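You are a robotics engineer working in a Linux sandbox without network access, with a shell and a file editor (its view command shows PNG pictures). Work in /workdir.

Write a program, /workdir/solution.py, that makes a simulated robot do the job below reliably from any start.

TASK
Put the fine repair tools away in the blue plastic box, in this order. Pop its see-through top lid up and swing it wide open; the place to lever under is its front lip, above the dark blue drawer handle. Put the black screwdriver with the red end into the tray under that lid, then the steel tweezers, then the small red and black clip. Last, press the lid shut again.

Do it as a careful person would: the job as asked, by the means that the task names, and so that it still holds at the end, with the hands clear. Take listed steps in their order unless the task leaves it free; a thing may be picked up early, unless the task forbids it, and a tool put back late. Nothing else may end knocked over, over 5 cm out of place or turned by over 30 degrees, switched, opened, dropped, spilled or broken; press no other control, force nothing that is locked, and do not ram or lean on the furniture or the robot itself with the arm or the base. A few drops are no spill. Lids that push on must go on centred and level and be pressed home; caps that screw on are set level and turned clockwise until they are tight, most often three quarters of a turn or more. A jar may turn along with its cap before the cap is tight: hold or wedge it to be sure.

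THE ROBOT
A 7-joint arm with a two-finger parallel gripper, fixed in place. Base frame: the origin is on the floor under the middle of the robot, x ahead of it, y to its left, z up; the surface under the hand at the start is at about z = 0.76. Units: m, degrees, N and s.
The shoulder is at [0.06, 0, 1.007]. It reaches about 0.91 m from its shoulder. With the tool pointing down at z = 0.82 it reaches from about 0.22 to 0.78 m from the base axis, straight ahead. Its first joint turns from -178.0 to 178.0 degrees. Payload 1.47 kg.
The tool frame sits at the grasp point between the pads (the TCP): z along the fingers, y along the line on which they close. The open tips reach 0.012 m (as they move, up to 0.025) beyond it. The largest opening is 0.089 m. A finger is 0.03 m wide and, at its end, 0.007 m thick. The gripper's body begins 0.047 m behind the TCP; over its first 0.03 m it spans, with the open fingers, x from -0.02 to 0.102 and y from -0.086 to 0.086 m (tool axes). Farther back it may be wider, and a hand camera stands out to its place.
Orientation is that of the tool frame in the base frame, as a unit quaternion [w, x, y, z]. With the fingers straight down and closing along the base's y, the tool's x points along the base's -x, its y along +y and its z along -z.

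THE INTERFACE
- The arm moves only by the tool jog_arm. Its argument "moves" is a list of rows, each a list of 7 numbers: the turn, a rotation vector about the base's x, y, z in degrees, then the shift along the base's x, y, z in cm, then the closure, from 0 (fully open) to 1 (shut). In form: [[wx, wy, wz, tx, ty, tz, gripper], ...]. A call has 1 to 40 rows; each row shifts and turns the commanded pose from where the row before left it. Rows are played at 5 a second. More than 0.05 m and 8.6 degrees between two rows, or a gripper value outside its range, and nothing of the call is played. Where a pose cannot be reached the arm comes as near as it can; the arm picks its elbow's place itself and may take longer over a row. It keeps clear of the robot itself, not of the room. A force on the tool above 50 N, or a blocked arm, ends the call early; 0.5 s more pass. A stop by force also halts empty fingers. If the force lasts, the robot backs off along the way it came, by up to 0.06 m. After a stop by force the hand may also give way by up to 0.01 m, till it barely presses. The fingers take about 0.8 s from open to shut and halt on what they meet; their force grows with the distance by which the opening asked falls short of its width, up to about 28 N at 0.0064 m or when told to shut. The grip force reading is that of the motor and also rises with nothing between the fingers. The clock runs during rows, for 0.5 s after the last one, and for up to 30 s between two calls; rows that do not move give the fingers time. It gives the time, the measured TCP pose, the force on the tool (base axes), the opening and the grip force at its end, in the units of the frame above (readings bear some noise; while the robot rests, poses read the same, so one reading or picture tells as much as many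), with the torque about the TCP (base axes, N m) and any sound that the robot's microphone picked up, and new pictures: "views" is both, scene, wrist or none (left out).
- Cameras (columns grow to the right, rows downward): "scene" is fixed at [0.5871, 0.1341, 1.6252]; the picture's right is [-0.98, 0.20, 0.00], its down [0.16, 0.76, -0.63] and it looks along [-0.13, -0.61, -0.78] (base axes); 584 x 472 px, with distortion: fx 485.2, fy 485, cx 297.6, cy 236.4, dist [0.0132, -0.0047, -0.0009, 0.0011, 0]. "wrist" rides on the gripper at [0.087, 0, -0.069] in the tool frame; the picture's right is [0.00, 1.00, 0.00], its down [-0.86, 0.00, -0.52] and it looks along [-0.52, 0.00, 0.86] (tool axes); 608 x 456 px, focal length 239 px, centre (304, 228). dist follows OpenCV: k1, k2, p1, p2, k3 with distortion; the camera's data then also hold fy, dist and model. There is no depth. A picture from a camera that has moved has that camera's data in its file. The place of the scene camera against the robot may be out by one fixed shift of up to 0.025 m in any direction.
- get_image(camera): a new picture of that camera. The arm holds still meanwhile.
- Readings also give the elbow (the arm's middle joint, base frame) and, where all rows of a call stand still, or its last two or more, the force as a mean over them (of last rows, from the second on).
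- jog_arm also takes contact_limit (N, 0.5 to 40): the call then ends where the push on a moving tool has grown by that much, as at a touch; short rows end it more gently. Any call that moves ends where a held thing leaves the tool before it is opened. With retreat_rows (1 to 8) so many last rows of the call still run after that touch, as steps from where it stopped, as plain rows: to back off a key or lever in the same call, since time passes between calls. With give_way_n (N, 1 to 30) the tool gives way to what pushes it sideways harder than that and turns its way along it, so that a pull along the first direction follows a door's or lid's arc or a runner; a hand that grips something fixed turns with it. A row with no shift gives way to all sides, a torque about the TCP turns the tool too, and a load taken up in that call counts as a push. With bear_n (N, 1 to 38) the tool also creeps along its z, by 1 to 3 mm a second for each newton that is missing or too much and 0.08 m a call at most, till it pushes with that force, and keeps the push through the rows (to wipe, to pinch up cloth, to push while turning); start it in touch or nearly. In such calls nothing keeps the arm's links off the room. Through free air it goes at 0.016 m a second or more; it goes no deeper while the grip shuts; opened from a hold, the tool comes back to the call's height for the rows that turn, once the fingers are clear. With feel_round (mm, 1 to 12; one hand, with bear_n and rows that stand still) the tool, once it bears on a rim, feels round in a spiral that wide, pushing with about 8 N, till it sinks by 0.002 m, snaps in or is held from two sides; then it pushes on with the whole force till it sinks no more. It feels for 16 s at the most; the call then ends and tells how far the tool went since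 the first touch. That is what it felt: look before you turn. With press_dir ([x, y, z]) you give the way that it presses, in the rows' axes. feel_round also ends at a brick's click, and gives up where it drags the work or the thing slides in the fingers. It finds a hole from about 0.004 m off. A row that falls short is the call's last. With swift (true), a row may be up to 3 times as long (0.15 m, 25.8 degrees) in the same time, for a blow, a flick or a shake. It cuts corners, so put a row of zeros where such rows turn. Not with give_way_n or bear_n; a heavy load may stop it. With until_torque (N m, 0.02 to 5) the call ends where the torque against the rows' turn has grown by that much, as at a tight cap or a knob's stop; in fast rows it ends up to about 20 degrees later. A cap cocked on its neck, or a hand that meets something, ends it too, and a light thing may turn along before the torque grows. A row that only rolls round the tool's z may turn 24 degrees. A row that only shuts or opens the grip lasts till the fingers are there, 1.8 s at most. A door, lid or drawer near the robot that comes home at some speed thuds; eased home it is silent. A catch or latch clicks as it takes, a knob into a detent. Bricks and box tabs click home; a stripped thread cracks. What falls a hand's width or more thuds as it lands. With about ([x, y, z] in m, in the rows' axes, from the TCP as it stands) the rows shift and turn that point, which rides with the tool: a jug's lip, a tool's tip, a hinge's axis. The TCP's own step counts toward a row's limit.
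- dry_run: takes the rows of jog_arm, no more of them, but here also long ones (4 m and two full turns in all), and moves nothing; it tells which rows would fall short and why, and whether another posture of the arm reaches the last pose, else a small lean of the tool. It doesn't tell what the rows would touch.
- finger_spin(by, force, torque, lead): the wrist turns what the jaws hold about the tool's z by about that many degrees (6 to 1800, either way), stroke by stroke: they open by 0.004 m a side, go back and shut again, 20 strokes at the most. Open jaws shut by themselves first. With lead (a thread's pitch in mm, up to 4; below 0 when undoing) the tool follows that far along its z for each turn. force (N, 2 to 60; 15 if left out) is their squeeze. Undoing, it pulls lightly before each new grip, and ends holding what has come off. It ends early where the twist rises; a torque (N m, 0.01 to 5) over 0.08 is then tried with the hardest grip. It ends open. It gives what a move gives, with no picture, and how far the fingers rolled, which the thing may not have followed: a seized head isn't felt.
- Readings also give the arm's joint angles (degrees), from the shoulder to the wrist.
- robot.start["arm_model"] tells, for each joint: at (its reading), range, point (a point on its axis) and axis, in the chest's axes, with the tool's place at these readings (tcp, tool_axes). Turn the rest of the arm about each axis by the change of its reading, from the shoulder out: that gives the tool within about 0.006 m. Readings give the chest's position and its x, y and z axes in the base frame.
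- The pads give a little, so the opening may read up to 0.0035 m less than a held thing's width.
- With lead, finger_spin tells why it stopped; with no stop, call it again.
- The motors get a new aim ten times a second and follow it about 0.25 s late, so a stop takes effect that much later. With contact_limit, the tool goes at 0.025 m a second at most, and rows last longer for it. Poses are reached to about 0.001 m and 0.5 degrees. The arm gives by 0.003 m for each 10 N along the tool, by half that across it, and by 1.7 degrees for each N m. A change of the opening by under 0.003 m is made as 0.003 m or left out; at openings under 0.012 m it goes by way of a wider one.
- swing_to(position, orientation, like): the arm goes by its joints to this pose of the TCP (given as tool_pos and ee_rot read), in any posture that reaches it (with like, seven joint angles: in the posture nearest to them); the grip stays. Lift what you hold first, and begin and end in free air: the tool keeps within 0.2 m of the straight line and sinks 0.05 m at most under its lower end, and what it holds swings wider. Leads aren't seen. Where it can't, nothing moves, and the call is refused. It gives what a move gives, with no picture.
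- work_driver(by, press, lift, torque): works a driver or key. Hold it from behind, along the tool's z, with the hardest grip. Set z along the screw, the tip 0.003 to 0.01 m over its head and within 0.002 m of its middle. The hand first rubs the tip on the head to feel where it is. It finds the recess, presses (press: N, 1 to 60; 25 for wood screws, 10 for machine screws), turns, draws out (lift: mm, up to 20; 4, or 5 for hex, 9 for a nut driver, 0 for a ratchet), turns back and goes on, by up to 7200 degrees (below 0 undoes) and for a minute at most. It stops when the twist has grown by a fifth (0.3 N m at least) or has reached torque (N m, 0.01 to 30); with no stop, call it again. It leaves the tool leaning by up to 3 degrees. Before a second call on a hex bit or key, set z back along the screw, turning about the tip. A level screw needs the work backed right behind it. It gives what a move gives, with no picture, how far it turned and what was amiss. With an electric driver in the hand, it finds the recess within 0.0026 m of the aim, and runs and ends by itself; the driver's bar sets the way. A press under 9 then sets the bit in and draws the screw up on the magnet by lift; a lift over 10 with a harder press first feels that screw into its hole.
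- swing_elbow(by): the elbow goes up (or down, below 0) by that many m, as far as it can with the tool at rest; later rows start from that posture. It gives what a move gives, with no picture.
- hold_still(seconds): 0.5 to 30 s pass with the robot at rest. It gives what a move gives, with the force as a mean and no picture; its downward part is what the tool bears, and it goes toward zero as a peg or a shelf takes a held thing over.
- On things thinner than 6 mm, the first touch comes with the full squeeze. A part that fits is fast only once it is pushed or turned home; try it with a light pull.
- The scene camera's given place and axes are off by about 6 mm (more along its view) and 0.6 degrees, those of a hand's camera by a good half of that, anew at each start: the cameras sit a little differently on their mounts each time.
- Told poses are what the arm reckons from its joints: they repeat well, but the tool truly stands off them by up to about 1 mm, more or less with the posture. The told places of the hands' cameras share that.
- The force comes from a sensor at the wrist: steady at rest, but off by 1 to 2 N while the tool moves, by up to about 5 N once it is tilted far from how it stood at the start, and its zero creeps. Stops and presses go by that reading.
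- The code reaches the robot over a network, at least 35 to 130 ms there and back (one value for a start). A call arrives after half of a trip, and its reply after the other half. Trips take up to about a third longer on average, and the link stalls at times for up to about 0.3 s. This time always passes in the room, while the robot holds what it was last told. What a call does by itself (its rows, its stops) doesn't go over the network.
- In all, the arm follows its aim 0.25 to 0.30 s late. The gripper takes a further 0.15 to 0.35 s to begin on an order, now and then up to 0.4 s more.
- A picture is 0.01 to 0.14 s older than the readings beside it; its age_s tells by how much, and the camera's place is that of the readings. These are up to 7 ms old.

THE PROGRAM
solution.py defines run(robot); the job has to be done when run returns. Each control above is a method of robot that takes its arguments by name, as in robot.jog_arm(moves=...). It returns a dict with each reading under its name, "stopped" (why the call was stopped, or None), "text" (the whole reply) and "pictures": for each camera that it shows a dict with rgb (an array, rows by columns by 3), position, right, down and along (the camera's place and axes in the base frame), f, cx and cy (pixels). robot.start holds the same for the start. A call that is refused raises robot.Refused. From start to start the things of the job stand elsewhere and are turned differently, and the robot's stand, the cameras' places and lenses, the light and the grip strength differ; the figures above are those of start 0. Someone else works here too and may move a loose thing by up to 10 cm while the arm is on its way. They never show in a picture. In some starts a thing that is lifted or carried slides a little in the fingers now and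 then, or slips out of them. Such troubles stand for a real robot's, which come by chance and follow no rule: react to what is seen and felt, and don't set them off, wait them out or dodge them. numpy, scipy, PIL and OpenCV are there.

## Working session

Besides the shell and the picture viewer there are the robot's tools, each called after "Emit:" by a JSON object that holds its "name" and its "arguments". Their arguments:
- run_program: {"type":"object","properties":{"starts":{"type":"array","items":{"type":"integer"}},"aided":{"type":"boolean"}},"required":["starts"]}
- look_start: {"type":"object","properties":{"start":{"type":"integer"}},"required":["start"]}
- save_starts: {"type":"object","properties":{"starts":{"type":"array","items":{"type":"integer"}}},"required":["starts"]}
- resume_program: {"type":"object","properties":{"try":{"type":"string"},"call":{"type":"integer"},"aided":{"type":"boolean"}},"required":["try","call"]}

Start 0 reads:
clock: 0.0
tool_pos: [0.35, -0.1959, 1.2152]
ee_rot: [0.0, -0.001, 1.0, 0.001]
ft_force: [0.0, 0.0, 0.0]
moment: [0.0, 0.0, 0.0]
grip_width: 0.0888
grip_force: 0.0
joint angles: [-36.9, -17.6, 2.0, 93.3, 0.7, 104.4, 145.2]
elbow: [0.03, 0.0248, 1.302]
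chest position: [-0.0001, -0.0001, 1.007]
chest axes: [[1.0, 0.0, 0.0], [0.0, 1.0, 0.0], [0.0, 0.0, 1.0]]
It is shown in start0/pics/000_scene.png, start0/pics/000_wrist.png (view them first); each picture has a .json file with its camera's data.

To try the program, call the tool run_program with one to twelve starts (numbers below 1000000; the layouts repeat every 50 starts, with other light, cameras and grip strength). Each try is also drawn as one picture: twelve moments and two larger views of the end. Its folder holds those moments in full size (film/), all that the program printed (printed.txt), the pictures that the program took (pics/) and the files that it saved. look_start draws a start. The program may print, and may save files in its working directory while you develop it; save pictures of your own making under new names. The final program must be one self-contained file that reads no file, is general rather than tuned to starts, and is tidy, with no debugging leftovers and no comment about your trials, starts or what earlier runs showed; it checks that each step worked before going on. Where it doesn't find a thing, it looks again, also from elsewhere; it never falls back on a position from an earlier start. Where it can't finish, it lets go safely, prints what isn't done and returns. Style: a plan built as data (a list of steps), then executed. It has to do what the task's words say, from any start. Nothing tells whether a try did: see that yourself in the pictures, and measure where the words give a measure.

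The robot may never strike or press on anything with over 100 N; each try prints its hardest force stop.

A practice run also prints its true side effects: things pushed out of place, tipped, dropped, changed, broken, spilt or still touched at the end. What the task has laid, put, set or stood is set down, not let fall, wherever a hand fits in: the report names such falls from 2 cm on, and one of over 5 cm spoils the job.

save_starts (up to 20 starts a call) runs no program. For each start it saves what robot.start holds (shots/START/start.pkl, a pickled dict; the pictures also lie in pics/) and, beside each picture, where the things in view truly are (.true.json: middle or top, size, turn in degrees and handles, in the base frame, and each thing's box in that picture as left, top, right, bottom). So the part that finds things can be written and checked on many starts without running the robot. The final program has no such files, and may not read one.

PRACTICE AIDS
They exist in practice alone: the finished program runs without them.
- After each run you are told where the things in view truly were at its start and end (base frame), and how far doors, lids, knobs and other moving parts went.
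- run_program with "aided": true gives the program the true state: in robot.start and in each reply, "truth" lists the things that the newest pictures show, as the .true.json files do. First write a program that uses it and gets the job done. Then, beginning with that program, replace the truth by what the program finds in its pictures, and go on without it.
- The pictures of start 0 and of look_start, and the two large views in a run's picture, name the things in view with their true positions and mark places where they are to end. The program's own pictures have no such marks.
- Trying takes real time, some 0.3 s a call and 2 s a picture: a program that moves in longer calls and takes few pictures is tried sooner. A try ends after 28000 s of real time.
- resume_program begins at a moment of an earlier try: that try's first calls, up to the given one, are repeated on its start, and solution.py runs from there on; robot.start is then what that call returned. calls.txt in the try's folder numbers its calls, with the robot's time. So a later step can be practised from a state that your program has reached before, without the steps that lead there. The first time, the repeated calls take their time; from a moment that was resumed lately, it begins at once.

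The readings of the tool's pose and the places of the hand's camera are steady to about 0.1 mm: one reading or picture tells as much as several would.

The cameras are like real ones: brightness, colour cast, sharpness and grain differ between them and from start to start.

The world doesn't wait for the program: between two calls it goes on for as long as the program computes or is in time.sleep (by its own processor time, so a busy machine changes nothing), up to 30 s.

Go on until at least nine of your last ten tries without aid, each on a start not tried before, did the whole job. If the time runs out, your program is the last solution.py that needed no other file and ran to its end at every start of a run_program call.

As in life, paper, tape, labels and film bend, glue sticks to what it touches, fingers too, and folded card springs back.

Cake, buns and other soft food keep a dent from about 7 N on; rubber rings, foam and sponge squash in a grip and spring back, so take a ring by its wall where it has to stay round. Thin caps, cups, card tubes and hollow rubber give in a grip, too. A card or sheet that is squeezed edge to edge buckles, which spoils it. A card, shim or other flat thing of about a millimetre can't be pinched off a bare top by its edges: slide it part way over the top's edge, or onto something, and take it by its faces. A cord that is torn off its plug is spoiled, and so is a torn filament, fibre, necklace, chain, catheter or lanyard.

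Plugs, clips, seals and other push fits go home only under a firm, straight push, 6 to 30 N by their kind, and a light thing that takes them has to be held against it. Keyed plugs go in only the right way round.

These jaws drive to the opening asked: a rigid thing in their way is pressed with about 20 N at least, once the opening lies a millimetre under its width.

```bash
cd /workdir; ls -laR . | head -50; cat start0/pics/*.json; nproc; python3 -V; pip list 2>/dev/null
```

```text
.:
total 16
drwxr-xr-x  4 agent agent 4096 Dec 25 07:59 .
drwxr-xr-x 22 root  root  4096 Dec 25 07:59 ..
drwxr-xr-x  2 agent agent 4096 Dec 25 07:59 pics
drwxr-xr-x  3 agent agent 4096 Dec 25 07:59 start0

./pics:
total 8
drwxr-xr-x 2 agent agent 4096 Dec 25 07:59 .
drwxr-xr-x 4 agent agent 4096 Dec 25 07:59 ..

./start0:
total 12
drwxr-xr-x 3 agent agent 4096 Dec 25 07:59 .
drwxr-xr-x 4 agent agent 4096 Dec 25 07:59 ..
drwxr-xr-x 2 agent agent 4096 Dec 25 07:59 pics

./start0/pics:
total 852
drwxr-xr-x 2 agent agent   4096 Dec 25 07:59 .
drwxr-xr-x 3 agent agent   4096 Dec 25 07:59 ..
-rw-r--r-- 1 agent agent    277 Jan  1  1970 000_scene.json
-rw-r--r-- 1 agent agent 397442 Jan  1  1970 000_scene.png
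-rw-r--r-- 1 agent agent    195 Jan  1  1970 000_wrist.json
-rw-r--r-- 1 agent agent 452950 Jan  1  1970 000_wrist.png
{"position": [0.5871, 0.1341, 1.6252], "right": [-0.9796, 0.2008, 0.0], "down": [0.1566, 0.7639, -0.6261], "along": [-0.1257, -0.6133, -0.7798], "f": 485.2, "cx": 297.6, "cy": 236.4, "fy": 485.0, "dist": [0.0132, -0.0047, -0.0009, 0.0011, 0], "model": "radial", "age_s": 0.042}{"position": [0.2635, -0.1952, 1.2837], "right": [-0.0013, 1.0, 0.0004], "down": [0.8558, 0.0009, 0.5174], "along": [0.5174, 0.001, -0.8558], "f": 239.0, "cx": 304.0, "cy": 228.0, "age_s": 0.015}2
Python 3.13.15
```

View /workdir/start0/pics/000_scene.png

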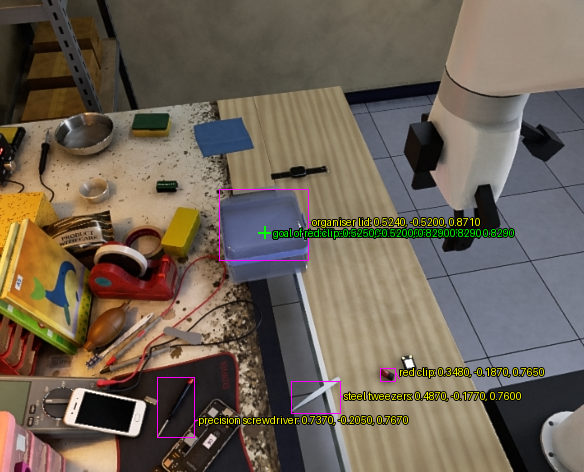

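View /workdir/start0/pics/000_wrist.png

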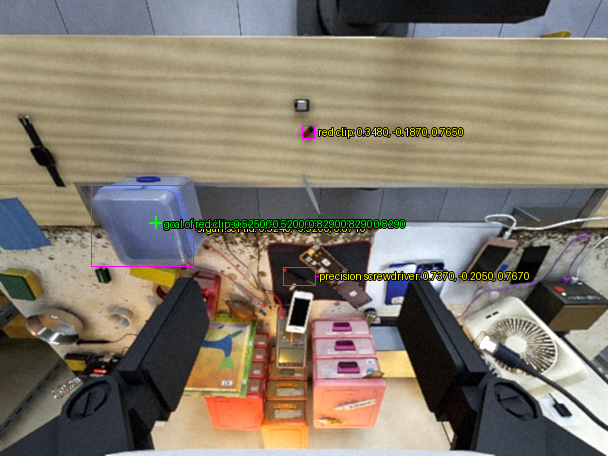

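Emit:
{"name": "save_starts", "arguments": {"starts": [0,1,2,3,4,5,6,7,8,9,10,11,12,13,14,15,16,17,18,19]}}

```text
shots/0: start.pkl, pics/000_scene.true.json, pics/000_wrist.true.json
shots/1: start.pkl, pics/000_scene.true.json, pics/000_wrist.true.json
shots/2: start.pkl, pics/000_scene.true.json, pics/000_wrist.true.json
shots/3: start.pkl, pics/000_scene.true.json, pics/000_wrist.true.json
shots/4: start.pkl, pics/000_scene.true.json, pics/000_wrist.true.json
shots/5: start.pkl, pics/000_scene.true.json, pics/000_wrist.true.json
shots/6: start.pkl, pics/000_scene.true.json, pics/000_wrist.true.json
shots/7: start.pkl, pics/000_scene.true.json, pics/000_wrist.true.json
shots/8: start.pkl, pics/000_scene.true.json, pics/000_wrist.true.json
shots/9: start.pkl, pics/000_scene.true.json, pics/000_wrist.true.json
shots/10: start.pkl, pics/000_scene.true.json, pics/000_wrist.true.json
shots/11: start.pkl, pics/000_scene.true.json, pics/000_wrist.true.json
shots/12: start.pkl, pics/000_scene.true.json, pics/000_wrist.true.json
shots/13: start.pkl, pics/000_scene.true.json, pics/000_wrist.true.json
shots/14: start.pkl, pics/000_scene.true.json, pics/000_wrist.true.json
shots/15: start.pkl, pics/000_scene.true.json, pics/000_wrist.true.json
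shots/16: start.pkl, pics/000_scene.true.json, pics/000_wrist.true.json
shots/17: start.pkl, pics/000_scene.true.json, pics/000_wrist.true.json
shots/18: start.pkl, pics/000_scene.true.json, pics/000_wrist.true.json
shots/19: start.pkl, pics/000_scene.true.json, pics/000_wrist.true.json
```

```bash
cd /workdir; ls -R shots | head -30; python3 -c "
import numpy, scipy, cv2, PIL
print(numpy.__version__, scipy.__version__, cv2.__version__, PIL.__version__)"; python3 -c "import matplotlib; print(matplotlib.__version__)"; python3 -c "import torch"; python3 -c "import sklearn"; free -g
```

```text
shots:
0
1
10
11
12
13
14
15
16
17
18
19
2
3
4
5
6
7
8
9

shots/0:
pics
start.pkl

shots/0/pics:
000_scene.json
000_scene.png
000_scene.true.json
2.3.5 1.16.1 4.12.0 12.3.0
               total        used        free      shared  buff/cache   available
Mem:               3           0           3           0           0           3
Swap:              0           0           0Traceback (most recent call last):
  File "<string>", line 1, in <module>
    import matplotlib; print(matplotlib.__version__)
    ^^^^^^^^^^^^^^^^^
ModuleNotFoundError: No module named 'matplotlib'
Traceback (most recent call last):
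  File "<string>", line 1, in <module>
    import torch
ModuleNotFoundError: No module named 'torch'
Traceback (most recent call last):
  File "<string>", line 1, in <module>
    import sklearn
ModuleNotFoundError: No module named 'sklearn'
```

Emit:
{"name": "save_starts", "arguments": {"starts": [20,21,22,23,24,25,26,27,28,29,30,31,32,33,34,35,36,37,38,39]}}

```text
shots/20: start.pkl, pics/000_scene.true.json, pics/000_wrist.true.json
shots/21: start.pkl, pics/000_scene.true.json, pics/000_wrist.true.json
shots/22: start.pkl, pics/000_scene.true.json, pics/000_wrist.true.json
shots/23: start.pkl, pics/000_scene.true.json, pics/000_wrist.true.json
shots/24: start.pkl, pics/000_scene.true.json, pics/000_wrist.true.json
shots/25: start.pkl, pics/000_scene.true.json, pics/000_wrist.true.json
shots/26: start.pkl, pics/000_scene.true.json, pics/000_wrist.true.json
shots/27: start.pkl, pics/000_scene.true.json, pics/000_wrist.true.json
shots/28: start.pkl, pics/000_scene.true.json, pics/000_wrist.true.json
shots/29: start.pkl, pics/000_scene.true.json, pics/000_wrist.true.json
shots/30: start.pkl, pics/000_scene.true.json, pics/000_wrist.true.json
shots/31: start.pkl, pics/000_scene.true.json, pics/000_wrist.true.json
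shots/32: start.pkl, pics/000_scene.true.json, pics/000_wrist.true.json
shots/33: start.pkl, pics/000_scene.true.json, pics/000_wrist.true.json
shots/34: start.pkl, pics/000_scene.true.json, pics/000_wrist.true.json
shots/35: start.pkl, pics/000_scene.true.json, pics/000_wrist.true.json
shots/36: start.pkl, pics/000_scene.true.json, pics/000_wrist.true.json
shots/37: start.pkl, pics/000_scene.true.json, pics/000_wrist.true.json
shots/38: start.pkl, pics/000_scene.true.json, pics/000_wrist.true.json
shots/39: start.pkl, pics/000_scene.true.json, pics/000_wrist.true.json
```

```bash
cd /workdir; cat shots/0/pics/*.true.json; echo; python3 -c "
import pickle
d=pickle.load(open('shots/0/start.pkl','rb'))
for k,v in d.items():
    if k=='pictures':
        for c,p in v.items(): print(c,{a:(b.shape if a=='rgb' else b) for a,b in p.items()})
    else: print(k,v)
"
```

```text
{"time_s": 0.0, "things": [{"name": "organiser lid", "centre": [0.524, -0.52, 0.871], "handles": [[0.435, -0.52, 0.842]], "moves": "turns", "axis": [0.0, 1.0, 0.0], "pivot": [0.612, -0.52, 0.848], "now": -0.0, "shut_open": [0.0, 95.0], "box": [219, 189, 308, 260]}, {"name": "precision screwdriver", "centre": [0.737, -0.205, 0.767], "size": [0.112, 0.01, 0.009], "yaw": 55.0, "tilt": 0, "foot_top_z": [0.763, 0.772], "box": [157, 377, 194, 437]}, {"name": "organiser top tray", "top": [0.525, -0.52, 0.829], "size": [0.12, 0.14], "yaw": -92.0}, {"name": "steel tweezers", "centre": [0.487, -0.177, 0.76], "size": [0.11, 0.01, 0.004], "yaw": 24.0, "tilt": 2, "foot_top_z": [0.757, 0.764], "box": [291, 381, 340, 413]}, {"name": "red clip", "centre": [0.348, -0.187, 0.765], "size": [0.027, 0.012, 0.01], "yaw": -44.0, "tilt": 0, "foot_top_z": [0.76, 0.77], "box": [380, 368, 395, 381]}]}{"time_s": 0.0, "things": [{"name":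 "organiser lid", "centre": [0.524, -0.52, 0.871], "handles": [[0.435, -0.52, 0.842]], "moves": "turns", "axis": [0.0, 1.0, 0.0], "pivot": [0.612, -0.52, 0.848], "now": -0.0, "shut_open": [0.0, 95.0], "box": [91, 185, 193, 266]}, {"name": "precision screwdriver", "centre": [0.737, -0.205, 0.767], "size": [0.112, 0.01, 0.009], "yaw": 55.0, "tilt": 0, "foot_top_z": [0.763, 0.772], "box": [283, 267, 315, 285]}, {"name": "organiser top tray", "top": [0.525, -0.52, 0.829], "size": [0.12, 0.14], "yaw": -92.0}, {"name": "steel tweezers", "centre": [0.487, -0.177, 0.76], "size": [0.11, 0.01, 0.004], "yaw": 24.0, "tilt": 2, "foot_top_z": [0.757, 0.764]}, {"name": "red clip", "centre": [0.348, -0.187, 0.765], "size": [0.027, 0.012, 0.01], "yaw": -44.0, "tilt": 0, "foot_top_z": [0.76, 0.77], "box": [302, 125, 314, 138]}]}
stopped None
text clock: 0.0
tool_pos: [0.35, -0.1959, 1.2152]
ee_rot: [0.0, -0.001, 1.0, 0.001]
ft_force: [0.0, 0.0, 0.0]
moment: [0.0, 0.0, 0.0]
grip_width: 0.0888
grip_force: 0.0
joint angles: [-36.9, -17.6, 2.0, 93.3, 0.7, 104.4, 145.2]
elbow: [0.03, 0.0248, 1.302]
chest position: [-0.0001, -0.0001, 1.007]
chest axes: [[1.0, 0.0, 0.0], [0.0, 1.0, 0.0], [0.0, 0.0, 1.0]]
clock 0.0
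tool_pos [0.35, -0.1959, 1.2152]
ee_rot [0.0, -0.001, 1.0, 0.001]
ft_force [0.0, 0.0, 0.0]
moment [0.0, 0.0, 0.0]
grip_width 0.0888
grip_force 0.0
joint angles [-36.9, -17.6, 2.0, 93.3, 0.7, 104.4, 145.2]
elbow [0.03, 0.0248, 1.302]
chest position [-0.0001, -0.0001, 1.007]
chest axes [[1.0, 0.0, 0.0], [0.0, 1.0, 0.0], [0.0, 0.0, 1.0]]
scene {'position': array([0.5871, 0.1341, 1.6252]), 'right': array([-0.9796,  0.2008,  0.    ]), 'down': array([ 0.1566,  0.7639, -0.6261]), 'along': array([-0.1257, -0.6133, -0.7798]), 'f': 485.2, 'cx': 297.6, 'cy': 236.4, 'fy': 485.0, 'dist': array([ 0.0132, -0.0047, -0.0009,  0.0011,  0.    ]), 'model': 'radial', 'age_s': 0.042, 'rgb': (472, 584, 3)}
wrist {'position': array([ 0.2635, -0.1952,  1.2837]), 'right': array([-1.3e-03,  1.0e+00,  4.0e-04]), 'down': array([0.8558, 0.0009, 0.5174]), 'along': array([ 0.5174,  0.001 , -0.8558]), 'f': 239.0, 'cx': 304.0, 'cy': 228.0, 'age_s': 0.015, 'rgb': (456, 608, 3)}
arm_model {'at': [-36.86, -17.62, 2.04, 93.28, 0.72, 104.38, 145.19], 'range': [[-175.0, 175.0], [-116.0, 118.0], [-175.0, 175.0], [-3.0, 181.0], [-175.0, 175.0], [-95.0, 178.0], [-175.0, 175.0]], 'point': [[0.06, 0.0, 0.0], [0.06, 0.0, 0.0], [-0.011, 0.0532, 0.2793], [0.0302, 0.0247, 0.2951], [0.2875, -0.1529, 0.455], [0.2875, -0.1529, 0.455], [0.35, -0.196, 0.3579]], 'axis': [[0.0, 0.0, 1.0], [0.5999, 0.8001, 0.0], [-0.2422, 0.1816, 0.9531], [0.5724, 0.8199, -0.0108], [0.796, -0.5524, 0.2475], [0.5699, 0.8217, 0.0014], [0.0001, 0.0016, -1.0]], 'slides': [False, False, False, False, False, False, False], 'tcp': [0.35, -0.1958, 0.2081], 'tool_axes': [[-1.0, -0.0012, -0.0001], [-0.0012, 1.0, 0.0016], [0.0001, 0.0016, -1.0]]}
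```

```bash
cd /workdir; python3 -c "
import json,pickle
for s in range(40):
    t={}
    for c in ('scene','wrist'):
        for x in json.load(open(f'shots/{s}/pics/000_{c}.true.json'))['things']: t[x['name']]=x
    d=pickle.load(open(f'shots/{s}/start.pkl','rb'))
    l=t.get('organiser lid',{}); 
    print(s,'tool',d['tool_pos'],'lid',l.get('centre'),l.get('handles'),l.get('pivot'),l.get('axis'),l.get('shut_open'), t.get('organiser top tray'))
    for n in ('precision screwdriver','steel tweezers','red clip'):
        x=t.get(n)
        print('     ',n, x and (x['centre'],x['size'],x['yaw'],x['tilt'],x['foot_top_z']))
    o=set(t)-{'organiser lid','organiser top tray','precision screwdriver','steel tweezers','red clip'}
    if o: print(o)
"

```

```text
0 tool [0.35, -0.1959, 1.2152] lid [0.524, -0.52, 0.871] [[0.435, -0.52, 0.842]] [0.612, -0.52, 0.848] [0.0, 1.0, 0.0] [0.0, 95.0] {'name': 'organiser top tray', 'top': [0.525, -0.52, 0.829], 'size': [0.12, 0.14], 'yaw': -92.0}
      precision screwdriver ([0.737, -0.205, 0.767], [0.112, 0.01, 0.009], 55.0, 0, [0.763, 0.772])
      steel tweezers ([0.487, -0.177, 0.76], [0.11, 0.01, 0.004], 24.0, 2, [0.757, 0.764])
      red clip ([0.348, -0.187, 0.765], [0.027, 0.012, 0.01], -44.0, 0, [0.76, 0.77])
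1 tool [0.193, -0.3908, 1.1629] lid [0.524, -0.52, 0.871] [[0.435, -0.52, 0.842]] [0.612, -0.52, 0.848] [0.0, 1.0, 0.0] [0.0, 95.0] {'name': 'organiser top tray', 'top': [0.525, -0.52, 0.829], 'size': [0.12, 0.14], 'yaw': -92.0}
      precision screwdriver ([0.737, -0.205, 0.767], [0.112, 0.01, 0.009], 55.0, 0, [0.763, 0.772])
      steel tweezers ([0.366, -0.507, 0.76], [0.11, 0.01, 0.004], 174.0, 2, [0.757, 0.764])
      red clip ([0.388, -0.211, 0.765], [0.027, 0.012, 0.01], 164.0, 0, [0.76, 0.77])
{'tweezer leg'}
2 tool [0.3839, -0.0795, 1.1616] lid [0.524, -0.52, 0.871] [[0.435, -0.52, 0.842]] [0.612, -0.52, 0.848] [0.0, 1.0, 0.0] [0.0, 95.0] {'name': 'organiser top tray', 'top': [0.525, -0.52, 0.829], 'size': [0.12, 0.14], 'yaw': -92.0}
      precision screwdriver ([0.737, -0.205, 0.767], [0.112, 0.01, 0.009], 55.0, 0, [0.763, 0.772])
      steel tweezers ([0.49, -0.109, 0.76], [0.11, 0.01, 0.004], -159.0, 2, [0.757, 0.764])
      red clip ([0.232, -0.31, 0.765], [0.027, 0.012, 0.01], 176.0, 0, [0.76, 0.77])
{'loose phone speaker', 'tweezer leg'}
3 tool [0.1661, -0.3548, 1.2313] lid [0.524, -0.52, 0.871] [[0.435, -0.52, 0.842]] [0.612, -0.52, 0.848] [0.0, 1.0, 0.0] [0.0, 95.0] {'name': 'organiser top tray', 'top': [0.525, -0.52, 0.829], 'size': [0.12, 0.14], 'yaw': -92.0}
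      precision screwdriver ([0.737, -0.205, 0.767], [0.112, 0.01, 0.009], 55.0, 0, [0.763, 0.772])
      steel tweezers ([0.354, -0.329, 0.76], [0.11, 0.01, 0.004], -165.0, 2, [0.757, 0.764])
      red clip ([0.244, -0.421, 0.765], [0.027, 0.012, 0.01], -16.0, 0, [0.76, 0.77])
4 tool [0.1052, -0.3931, 1.2056] lid [0.524, -0.47, 0.871] [[0.435, -0.47, 0.842]] [0.612, -0.47, 0.848] [0.0, 1.0, 0.0] [0.0, 95.0] {'name': 'organiser top tray', 'top': [0.525, -0.47, 0.829], 'size': [0.12, 0.14], 'yaw': -92.0}
      precision screwdriver ([0.737, -0.155, 0.767], [0.112, 0.01, 0.009], 55.0, 0, [0.763, 0.772])
      steel tweezers ([0.448, -0.274, 0.76], [0.11, 0.01, 0.004], 92.0, 2, [0.757, 0.764])
      red clip ([0.243, -0.085, 0.765], [0.027, 0.012, 0.01], 90.0, 0, [0.76, 0.77])
5 tool [0.1539, -0.4006, 1.1561] lid [0.524, -0.57, 0.871] [[0.435, -0.57, 0.842]] [0.612, -0.57, 0.848] [0.0, 1.0, 0.0] [0.0, 95.0] {'name': 'organiser top tray', 'top': [0.525, -0.57, 0.829], 'size': [0.12, 0.14], 'yaw': -92.0}
      precision screwdriver ([0.737, -0.255, 0.767], [0.112, 0.01, 0.009], 55.0, 0, [0.763, 0.772])
      steel tweezers ([0.531, -0.223, 0.76], [0.11, 0.01, 0.004], -90.0, 2, [0.757, 0.764])
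      red clip ([0.3, -0.191, 0.765], [0.027, 0.012, 0.01], 176.0, 0, [0.76, 0.77])
{'loose phone speaker'}
6 tool [0.3876, -0.0548, 1.1618] lid [0.574, -0.47, 0.871] [[0.485, -0.47, 0.842]] [0.662, -0.47, 0.848] [0.0, 1.0, 0.0] [0.0, 95.0] {'name': 'organiser top tray', 'top': [0.575, -0.47, 0.829], 'size': [0.12, 0.14], 'yaw': -92.0}
      precision screwdriver ([0.787, -0.155, 0.767], [0.112, 0.01, 0.009], 55.0, 0, [0.763, 0.772])
      steel tweezers ([0.568, -0.097, 0.76], [0.11, 0.01, 0.004], -145.0, 2, [0.757, 0.764])
      red clip ([0.458, -0.374, 0.765], [0.027, 0.012, 0.01], 108.0, 0, [0.76, 0.77])
{'loose phone speaker', 'tweezer leg'}
7 tool [0.0732, -0.3847, 1.1943] lid [0.574, -0.52, 0.871] [[0.485, -0.52, 0.842]] [0.662, -0.52, 0.848] [0.0, 1.0, 0.0] [0.0, 95.0] None
      precision screwdriver ([0.787, -0.205, 0.767], [0.112, 0.01, 0.009], 55.0, 0, [0.763, 0.772])
      steel tweezers ([0.375, -0.439, 0.76], [0.11, 0.01, 0.004], -50.0, 2, [0.757, 0.764])
      red clip ([0.495, -0.284, 0.765], [0.027, 0.012, 0.01], 98.0, 0, [0.76, 0.77])
8 tool [0.3689, -0.2421, 1.2294] lid [0.524, -0.52, 0.871] [[0.435, -0.52, 0.842]] [0.612, -0.52, 0.848] [0.0, 1.0, 0.0] [0.0, 95.0] {'name': 'organiser top tray', 'top': [0.525, -0.52, 0.829], 'size': [0.12, 0.14], 'yaw': -92.0}
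      precision screwdriver ([0.737, -0.205, 0.767], [0.112, 0.01, 0.009], 55.0, 0, [0.763, 0.772])
      steel tweezers ([0.234, -0.466, 0.76], [0.11, 0.01, 0.004], 6.0, 2, [0.757, 0.764])
      red clip ([0.428, -0.298, 0.765], [0.027, 0.012, 0.01], 30.0, 0, [0.76, 0.77])
9 tool [0.1771, -0.4278, 1.1665] lid [0.524, -0.57, 0.871] [[0.435, -0.57, 0.842]] [0.612, -0.57, 0.848] [0.0, 1.0, 0.0] [0.0, 95.0] {'name': 'organiser top tray', 'top': [0.525, -0.57, 0.829], 'size': [0.12, 0.14], 'yaw': -92.0}
      precision screwdriver ([0.737, -0.255, 0.767], [0.112, 0.01, 0.009], 55.0, 0, [0.763, 0.772])
      steel tweezers ([0.452, -0.419, 0.76], [0.11, 0.01, 0.004], -5.0, 2, [0.757, 0.764])
      red clip ([0.303, -0.523, 0.765], [0.027, 0.012, 0.01], 23.0, 0, [0.76, 0.77])
10 tool [0.395, 0.021, 1.1429] lid [0.574, -0.52, 0.871] [[0.485, -0.52, 0.842]] [0.662, -0.52, 0.848] [0.0, 1.0, 0.0] [0.0, 95.0] {'name': 'organiser top tray', 'top': [0.575, -0.52, 0.829], 'size': [0.12, 0.14], 'yaw': -92.0}
      precision screwdriver ([0.787, -0.205, 0.767], [0.112, 0.01, 0.009], 55.0, 0, [0.763, 0.772])
      steel tweezers ([0.272, -0.248, 0.76], [0.11, 0.01, 0.004], 62.0, 2, [0.757, 0.764])
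      red clip ([0.259, -0.354, 0.765], [0.027, 0.012, 0.01], 78.0, 0, [0.76, 0.77])
{'loose phone speaker'}
11 tool [0.3905, 0.0258, 1.2099] lid [0.524, -0.52, 0.871] [[0.435, -0.52, 0.842]] [0.612, -0.52, 0.848] [0.0, 1.0, 0.0] [0.0, 95.0] {'name': 'organiser top tray', 'top': [0.525, -0.52, 0.829], 'size': [0.12, 0.14], 'yaw': -92.0}
      precision screwdriver ([0.737, -0.205, 0.767], [0.112, 0.01, 0.009], 55.0, 0, [0.763, 0.772])
      steel tweezers ([0.321, -0.124, 0.76], [0.11, 0.01, 0.004], 162.0, 2, [0.757, 0.764])
      red clip ([0.334, -0.358, 0.765], [0.027, 0.012, 0.01], -66.0, 0, [0.76, 0.77])
12 tool [0.1888, -0.3453, 1.1828] lid [0.524, -0.52, 0.871] [[0.435, -0.52, 0.842]] [0.612, -0.52, 0.848] [0.0, 1.0, 0.0] [0.0, 95.0] {'name': 'organiser top tray', 'top': [0.525, -0.52, 0.829], 'size': [0.12, 0.14], 'yaw': -92.0}
      precision screwdriver ([0.737, -0.205, 0.767], [0.112, 0.01, 0.009], 55.0, 0, [0.763, 0.772])
      steel tweezers ([0.371, -0.5, 0.76], [0.11, 0.01, 0.004], 102.0, 2, [0.757, 0.764])
      red clip ([0.213, -0.427, 0.765], [0.027, 0.012, 0.01], 10.0, 0, [0.76, 0.77])
13 tool [0.2376, -0.3243, 1.1833] lid [0.524, -0.52, 0.871] [[0.435, -0.52, 0.842]] [0.612, -0.52, 0.848] [0.0, 1.0, 0.0] [0.0, 95.0] {'name': 'organiser top tray', 'top': [0.525, -0.52, 0.829], 'size': [0.12, 0.14], 'yaw': -92.0}
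      precision screwdriver ([0.737, -0.205, 0.767], [0.112, 0.01, 0.009], 55.0, 0, [0.763, 0.772])
      steel tweezers None
      red clip ([0.353, -0.38, 0.765], [0.027, 0.012, 0.01], 6.0, 0, [0.76, 0.77])
{'loose phone speaker'}
14 tool [0.0289, -0.442, 1.1435] lid [0.574, -0.57, 0.871] [[0.485, -0.57, 0.842]] [0.662, -0.57, 0.848] [0.0, 1.0, 0.0] [0.0, 95.0] {'name': 'organiser top tray', 'top': [0.575, -0.57, 0.829], 'size': [0.12, 0.14], 'yaw': -92.0}
      precision screwdriver ([0.787, -0.255, 0.767], [0.112, 0.01, 0.009], 55.0, 0, [0.763, 0.772])
      steel tweezers ([0.352, -0.514, 0.76], [0.11, 0.01, 0.004], -117.0, 2, [0.757, 0.764])
      red clip ([0.384, -0.447, 0.765], [0.027, 0.012, 0.01], -158.0, 0, [0.76, 0.77])
15 tool [0.1851, -0.3508, 1.2313] lid [0.574, -0.52, 0.871] [[0.485, -0.52, 0.842]] [0.662, -0.52, 0.848] [0.0, 1.0, 0.0] [0.0, 95.0] {'name': 'organiser top tray', 'top': [0.575, -0.52, 0.829], 'size': [0.12, 0.14], 'yaw': -92.0}
      precision screwdriver ([0.787, -0.205, 0.767], [0.112, 0.01, 0.009], 55.0, 0, [0.763, 0.772])
      steel tweezers ([0.548, -0.097, 0.76], [0.11, 0.01, 0.004], 127.0, 2, [0.757, 0.764])
      red clip ([0.425, -0.31, 0.765], [0.027, 0.012, 0.01], 164.0, 0, [0.76, 0.77])
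16 tool [0.0536, -0.3767, 1.2152] lid [0.524, -0.42, 0.871] [[0.435, -0.42, 0.842]] [0.612, -0.42, 0.848] [0.0, 1.0, 0.0] [0.0, 95.0] None
      precision screwdriver ([0.737, -0.105, 0.767], [0.112, 0.01, 0.009], 55.0, 0, [0.763, 0.772])
      steel tweezers ([0.456, -0.211, 0.76], [0.11, 0.01, 0.004], 137.0, 2, [0.757, 0.764])
      red clip ([0.273, -0.501, 0.765], [0.027, 0.012, 0.01], -40.0, 0, [0.76, 0.77])
17 tool [0.2172, -0.3252, 1.2311] lid [0.524, -0.57, 0.871] [[0.435, -0.57, 0.842]] [0.612, -0.57, 0.848] [0.0, 1.0, 0.0] [0.0, 95.0] {'name': 'organiser top tray', 'top': [0.525, -0.57, 0.829], 'size': [0.12, 0.14], 'yaw': -92.0}
      precision screwdriver ([0.737, -0.255, 0.767], [0.112, 0.01, 0.009], 55.0, 0, [0.763, 0.772])
      steel tweezers ([0.41, -0.204, 0.76], [0.11, 0.01, 0.004], -51.0, 2, [0.757, 0.764])
      red clip ([0.403, -0.49, 0.765], [0.027, 0.012, 0.01], -169.0, 0, [0.76, 0.77])
18 tool [0.2144, -0.4103, 1.2026] lid [0.524, -0.47, 0.871] [[0.435, -0.47, 0.842]] [0.612, -0.47, 0.848] [0.0, 1.0, 0.0] [0.0, 95.0] {'name': 'organiser top tray', 'top': [0.525, -0.47, 0.829], 'size': [0.12, 0.14], 'yaw': -92.0}
      precision screwdriver ([0.737, -0.155, 0.767], [0.112, 0.01, 0.009], 55.0, 0, [0.763, 0.772])
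      steel tweezers ([0.421, -0.115, 0.76], [0.11, 0.01, 0.004], -170.0, 2, [0.757, 0.764])
      red clip ([0.385, -0.157, 0.765], [0.027, 0.012, 0.01], -63.0, 0, [0.76, 0.77])
19 tool [0.1001, -0.3784, 1.2258] lid [0.524, -0.57, 0.871] [[0.435, -0.57, 0.842]] [0.612, -0.57, 0.848] [0.0, 1.0, 0.0] [0.0, 95.0] {'name': 'organiser top tray', 'top': [0.525, -0.57, 0.829], 'size': [0.12, 0.14], 'yaw': -92.0}
      precision screwdriver ([0.737, -0.255, 0.767], [0.112, 0.01, 0.009], 55.0, 0, [0.763, 0.772])
      steel tweezers ([0.473, -0.312, 0.76], [0.11, 0.01, 0.004], 137.0, 2, [0.757, 0.764])
      red clip ([0.39, -0.623, 0.765], [0.027, 0.012, 0.01], -94.0, 0, [0.76, 0.77])
20 tool [0.1787, -0.4681, 1.145] lid [0.524, -0.52, 0.871] [[0.435, -0.52, 0.842]] [0.612, -0.52, 0.848] [0.0, 1.0, 0.0] [0.0, 95.0] {'name': 'organiser top tray', 'top': [0.525, -0.52, 0.829], 'size': [0.12, 0.14], 'yaw': -92.0}
      precision screwdriver ([0.737, -0.205, 0.767], [0.112, 0.01, 0.009], 55.0, 0, [0.763, 0.772])
      steel tweezers ([0.463, -0.371, 0.76], [0.11, 0.01, 0.004], -136.0, 2, [0.757, 0.764])
      red clip ([0.208, -0.596, 0.765], [0.027, 0.012, 0.01], -158.0, 0, [0.76, 0.77])
21 tool [0.3125, -0.2355, 1.2383] lid [0.524, -0.52, 0.871] [[0.435, -0.52, 0.842]] [0.612, -0.52, 0.848] [0.0, 1.0, 0.0] [0.0, 95.0] {'name': 'organiser top tray', 'top': [0.525, -0.52, 0.829], 'size': [0.12, 0.14], 'yaw': -92.0}
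      precision screwdriver ([0.737, -0.205, 0.767], [0.112, 0.01, 0.009], 55.0, 0, [0.763, 0.772])
      steel tweezers ([0.486, -0.323, 0.76], [0.11, 0.01, 0.004], -51.0, 2, [0.757, 0.764])
      red clip ([0.32, -0.561, 0.765], [0.027, 0.012, 0.01], 33.0, 0, [0.76, 0.77])
22 tool [0.309, -0.2408, 1.2447] lid [0.524, -0.52, 0.871] [[0.435, -0.52, 0.842]] [0.612, -0.52, 0.848] [0.0, 1.0, 0.0] [0.0, 95.0] {'name': 'organiser top tray', 'top': [0.525, -0.52, 0.829], 'size': [0.12, 0.14], 'yaw': -92.0}
      precision screwdriver ([0.737, -0.205, 0.767], [0.112, 0.01, 0.009], 55.0, 0, [0.763, 0.772])
      steel tweezers ([0.275, -0.48, 0.76], [0.11, 0.01, 0.004], 79.0, 2, [0.757, 0.764])
      red clip ([0.249, -0.547, 0.765], [0.027, 0.012, 0.01], 161.0, 0, [0.76, 0.77])
23 tool [0.1561, -0.4358, 1.1795] lid [0.524, -0.47, 0.871] [[0.435, -0.47, 0.842]] [0.612, -0.47, 0.848] [0.0, 1.0, 0.0] [0.0, 95.0] None
      precision screwdriver ([0.737, -0.155, 0.767], [0.112, 0.01, 0.009], 55.0, 0, [0.763, 0.772])
      steel tweezers ([0.383, -0.274, 0.76], [0.11, 0.01, 0.004], 0.0, 2, [0.757, 0.764])
      red clip ([0.212, -0.103, 0.765], [0.027, 0.012, 0.01], 31.0, 0, [0.76, 0.77])
24 tool [0.3851, 0.0196, 1.1603] lid [0.574, -0.52, 0.871] [[0.485, -0.52, 0.842]] [0.662, -0.52, 0.848] [0.0, 1.0, 0.0] [0.0, 95.0] {'name': 'organiser top tray', 'top': [0.575, -0.52, 0.829], 'size': [0.12, 0.14], 'yaw': -92.0}
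      precision screwdriver ([0.787, -0.205, 0.767], [0.112, 0.01, 0.009], 55.0, 0, [0.763, 0.772])
      steel tweezers ([0.272, -0.164, 0.76], [0.11, 0.01, 0.004], -73.0, 2, [0.757, 0.764])
      red clip ([0.326, -0.474, 0.765], [0.027, 0.012, 0.01], -19.0, 0, [0.76, 0.77])
25 tool [0.3897, -0.2497, 1.1616] lid [0.524, -0.47, 0.871] [[0.435, -0.47, 0.842]] [0.612, -0.47, 0.848] [0.0, 1.0, 0.0] [0.0, 95.0] {'name': 'organiser top tray', 'top': [0.525, -0.47, 0.829], 'size': [0.12, 0.14], 'yaw': -92.0}
      precision screwdriver ([0.737, -0.155, 0.767], [0.112, 0.01, 0.009], 55.0, 0, [0.763, 0.772])
      steel tweezers ([0.502, -0.181, 0.76], [0.11, 0.01, 0.004], 95.0, 2, [0.757, 0.764])
      red clip ([0.447, -0.295, 0.765], [0.027, 0.012, 0.01], 83.0, 0, [0.76, 0.77])
{'tweezer leg', 'loose phone speaker', 'blue organiser box', 'sim tray'}
26 tool [0.3059, -0.393, 1.1536] lid [0.524, -0.52, 0.871] [[0.435, -0.52, 0.842]] [0.612, -0.52, 0.848] [0.0, 1.0, 0.0] [0.0, 95.0] {'name': 'organiser top tray', 'top': [0.525, -0.52, 0.829], 'size': [0.12, 0.14], 'yaw': -92.0}
      precision screwdriver ([0.737, -0.205, 0.767], [0.112, 0.01, 0.009], 55.0, 0, [0.763, 0.772])
      steel tweezers ([0.498, -0.128, 0.76], [0.11, 0.01, 0.004], 110.0, 2, [0.757, 0.764])
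      red clip ([0.327, -0.33, 0.765], [0.027, 0.012, 0.01], 32.0, 0, [0.76, 0.77])
{'loose phone speaker', 'blue organiser box', 'organiser drawer'}
27 tool [0.2595, -0.311, 1.178] lid [0.574, -0.52, 0.871] [[0.485, -0.52, 0.842]] [0.662, -0.52, 0.848] [0.0, 1.0, 0.0] [0.0, 95.0] {'name': 'organiser top tray', 'top': [0.575, -0.52, 0.829], 'size': [0.12, 0.14], 'yaw': -92.0}
      precision screwdriver ([0.787, -0.205, 0.767], [0.112, 0.01, 0.009], 55.0, 0, [0.763, 0.772])
      steel tweezers ([0.305, -0.096, 0.76], [0.11, 0.01, 0.004], -70.0, 2, [0.757, 0.764])
      red clip ([0.533, -0.281, 0.765], [0.027, 0.012, 0.01], 155.0, 0, [0.76, 0.77])
{'loose phone speaker'}
28 tool [0.431, -0.0517, 1.1531] lid [0.574, -0.52, 0.871] [[0.485, -0.52, 0.842]] [0.662, -0.52, 0.848] [0.0, 1.0, 0.0] [0.0, 95.0] {'name': 'organiser top tray', 'top': [0.575, -0.52, 0.829], 'size': [0.12, 0.14], 'yaw': -92.0}
      precision screwdriver ([0.787, -0.205, 0.767], [0.112, 0.01, 0.009], 55.0, 0, [0.763, 0.772])
      steel tweezers ([0.441, -0.413, 0.76], [0.11, 0.01, 0.004], 90.0, 2, [0.757, 0.764])
      red clip ([0.455, -0.165, 0.765], [0.027, 0.012, 0.01], -55.0, 0, [0.76, 0.77])
{'loose phone speaker'}
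29 tool [0.3906, -0.031, 1.23] lid [0.574, -0.47, 0.871] [[0.485, -0.47, 0.842]] [0.662, -0.47, 0.848] [0.0, 1.0, 0.0] [0.0, 95.0] {'name': 'organiser top tray', 'top': [0.575, -0.47, 0.829], 'size': [0.12, 0.14], 'yaw': -92.0}
      precision screwdriver ([0.787, -0.155, 0.767], [0.112, 0.01, 0.009], 55.0, 0, [0.763, 0.772])
      steel tweezers None
      red clip ([0.342, -0.421, 0.765], [0.027, 0.012, 0.01], -77.0, 0, [0.76, 0.77])
30 tool [0.1953, -0.3689, 1.144] lid [0.524, -0.57, 0.871] [[0.435, -0.57, 0.842]] [0.612, -0.57, 0.848] [0.0, 1.0, 0.0] [0.0, 95.0] None
      precision screwdriver ([0.737, -0.255, 0.767], [0.112, 0.01, 0.009], 55.0, 0, [0.763, 0.772])
      steel tweezers ([0.322, -0.437, 0.76], [0.11, 0.01, 0.004], 72.0, 2, [0.757, 0.764])
      red clip ([0.277, -0.529, 0.765], [0.027, 0.012, 0.01], 60.0, 0, [0.76, 0.77])
{'loose phone speaker', 'tweezer leg'}
31 tool [0.2899, -0.2638, 1.1725] lid [0.524, -0.52, 0.871] [[0.435, -0.52, 0.842]] [0.612, -0.52, 0.848] [0.0, 1.0, 0.0] [0.0, 95.0] None
      precision screwdriver ([0.737, -0.205, 0.767], [0.112, 0.01, 0.009], 55.0, 0, [0.763, 0.772])
      steel tweezers ([0.37, -0.375, 0.76], [0.11, 0.01, 0.004], 61.0, 2, [0.757, 0.764])
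      red clip ([0.283, -0.421, 0.765], [0.027, 0.012, 0.01], 54.0, 0, [0.76, 0.77])
{'loose phone speaker', 'tweezer leg'}
32 tool [0.1298, -0.3686, 1.246] lid [0.524, -0.52, 0.871] [[0.435, -0.52, 0.842]] [0.612, -0.52, 0.848] [0.0, 1.0, 0.0] [0.0, 95.0] {'name': 'organiser top tray', 'top': [0.525, -0.52, 0.829], 'size': [0.12, 0.14], 'yaw': -92.0}
      precision screwdriver ([0.737, -0.205, 0.767], [0.112, 0.01, 0.009], 55.0, 0, [0.763, 0.772])
      steel tweezers ([0.393, -0.236, 0.76], [0.11, 0.01, 0.004], -62.0, 2, [0.757, 0.764])
      red clip ([0.317, -0.549, 0.765], [0.027, 0.012, 0.01], -67.0, 0, [0.76, 0.77])
33 tool [0.3965, -0.1445, 1.2263] lid [0.524, -0.57, 0.871] [[0.435, -0.57, 0.842]] [0.612, -0.57, 0.848] [0.0, 1.0, 0.0] [0.0, 95.0] {'name': 'organiser top tray', 'top': [0.525, -0.57, 0.829], 'size': [0.12, 0.14], 'yaw': -92.0}
      precision screwdriver ([0.737, -0.255, 0.767], [0.112, 0.01, 0.009], 55.0, 0, [0.763, 0.772])
      steel tweezers ([0.388, -0.244, 0.76], [0.11, 0.01, 0.004], -116.0, 2, [0.757, 0.764])
      red clip ([0.295, -0.309, 0.765], [0.027, 0.012, 0.01], -100.0, 0, [0.76, 0.77])
34 tool [0.2347, -0.399, 1.1909] lid [0.574, -0.52, 0.871] [[0.485, -0.52, 0.842]] [0.662, -0.52, 0.848] [0.0, 1.0, 0.0] [0.0, 95.0] {'name': 'organiser top tray', 'top': [0.575, -0.52, 0.829], 'size': [0.12, 0.14], 'yaw': -92.0}
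      precision screwdriver ([0.787, -0.205, 0.767], [0.112, 0.01, 0.009], 55.0, 0, [0.763, 0.772])
      steel tweezers ([0.403, -0.313, 0.76], [0.11, 0.01, 0.004], 178.0, 2, [0.757, 0.764])
      red clip ([0.555, -0.291, 0.765], [0.027, 0.012, 0.01], 106.0, 0, [0.76, 0.77])
35 tool [0.1718, -0.422, 1.1831] lid [0.574, -0.52, 0.871] [[0.485, -0.52, 0.842]] [0.662, -0.52, 0.848] [0.0, 1.0, 0.0] [0.0, 95.0] {'name': 'organiser top tray', 'top': [0.575, -0.52, 0.829], 'size': [0.12, 0.14], 'yaw': -92.0}
      precision screwdriver ([0.787, -0.205, 0.767], [0.112, 0.01, 0.009], 55.0, 0, [0.763, 0.772])
      steel tweezers ([0.391, -0.453, 0.76], [0.11, 0.01, 0.004], 86.0, 2, [0.757, 0.764])
      red clip ([0.439, -0.261, 0.765], [0.027, 0.012, 0.01], 34.0, 0, [0.76, 0.77])
36 tool [0.0805, -0.4144, 1.1855] lid [0.524, -0.47, 0.871] [[0.435, -0.47, 0.842]] [0.612, -0.47, 0.848] [0.0, 1.0, 0.0] [0.0, 95.0] {'name': 'organiser top tray', 'top': [0.525, -0.47, 0.829], 'size': [0.12, 0.14], 'yaw': -92.0}
      precision screwdriver ([0.737, -0.155, 0.767], [0.112, 0.01, 0.009], 55.0, 0, [0.763, 0.772])
      steel tweezers ([0.373, -0.154, 0.76], [0.11, 0.01, 0.004], -66.0, 2, [0.757, 0.764])
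      red clip ([0.211, -0.293, 0.765], [0.027, 0.012, 0.01], -95.0, 0, [0.76, 0.77])
37 tool [0.2932, -0.2608, 1.1882] lid [0.574, -0.57, 0.871] [[0.485, -0.57, 0.842]] [0.662, -0.57, 0.848] [0.0, 1.0, 0.0] [0.0, 95.0] {'name': 'organiser top tray', 'top': [0.575, -0.57, 0.829], 'size': [0.12, 0.14], 'yaw': -92.0}
      precision screwdriver ([0.787, -0.255, 0.767], [0.112, 0.01, 0.009], 55.0, 0, [0.763, 0.772])
      steel tweezers None
      red clip ([0.396, -0.593, 0.765], [0.027, 0.012, 0.01], -159.0, 0, [0.76, 0.77])
{'loose phone speaker', 'tweezer leg'}
38 tool [0.4361, -0.1406, 1.1908] lid [0.524, -0.52, 0.871] [[0.435, -0.52, 0.842]] [0.612, -0.52, 0.848] [0.0, 1.0, 0.0] [0.0, 95.0] {'name': 'organiser top tray', 'top': [0.525, -0.52, 0.829], 'size': [0.12, 0.14], 'yaw': -92.0}
      precision screwdriver ([0.737, -0.205, 0.767], [0.112, 0.01, 0.009], 55.0, 0, [0.763, 0.772])
      steel tweezers ([0.407, -0.062, 0.76], [0.11, 0.01, 0.004], 110.0, 2, [0.757, 0.764])
      red clip ([0.428, -0.236, 0.765], [0.027, 0.012, 0.01], 173.0, 0, [0.76, 0.77])
{'tweezer leg'}
39 tool [0.0429, -0.3888, 1.2135] lid [0.524, -0.57, 0.871] [[0.435, -0.57, 0.842]] [0.612, -0.57, 0.848] [0.0, 1.0, 0.0] [0.0, 95.0] None
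      precision screwdriver ([0.737, -0.255, 0.767], [0.112, 0.01, 0.009], 55.0, 0, [0.763, 0.772])
      steel tweezers ([0.427, -0.288, 0.76], [0.11, 0.01, 0.004], -160.0, 2, [0.757, 0.764])
      red clip ([0.316, -0.65, 0.765], [0.027, 0.012, 0.01], -85.0, 0, [0.76, 0.77])
```

```bash
cd /workdir; mkdir -p v; python3 -c "
from PIL import Image
for k in range(0,12,6):
  for c in ('scene','wrist'):
    ims=[Image.open(f'shots/{s}/pics/000_{c}.png') for s in range(k,k+6)]
    W=max(i.width for i in ims);H=max(i.height for i in ims)
    o=Image.new('RGB',(W*3,H*2))
    for i,m in enumerate(ims): o.paste(m,((i%3)*W,(i//3)*H))
    o.save(f'v/{c}{k}.png')
"

```

```text
(no output)
```

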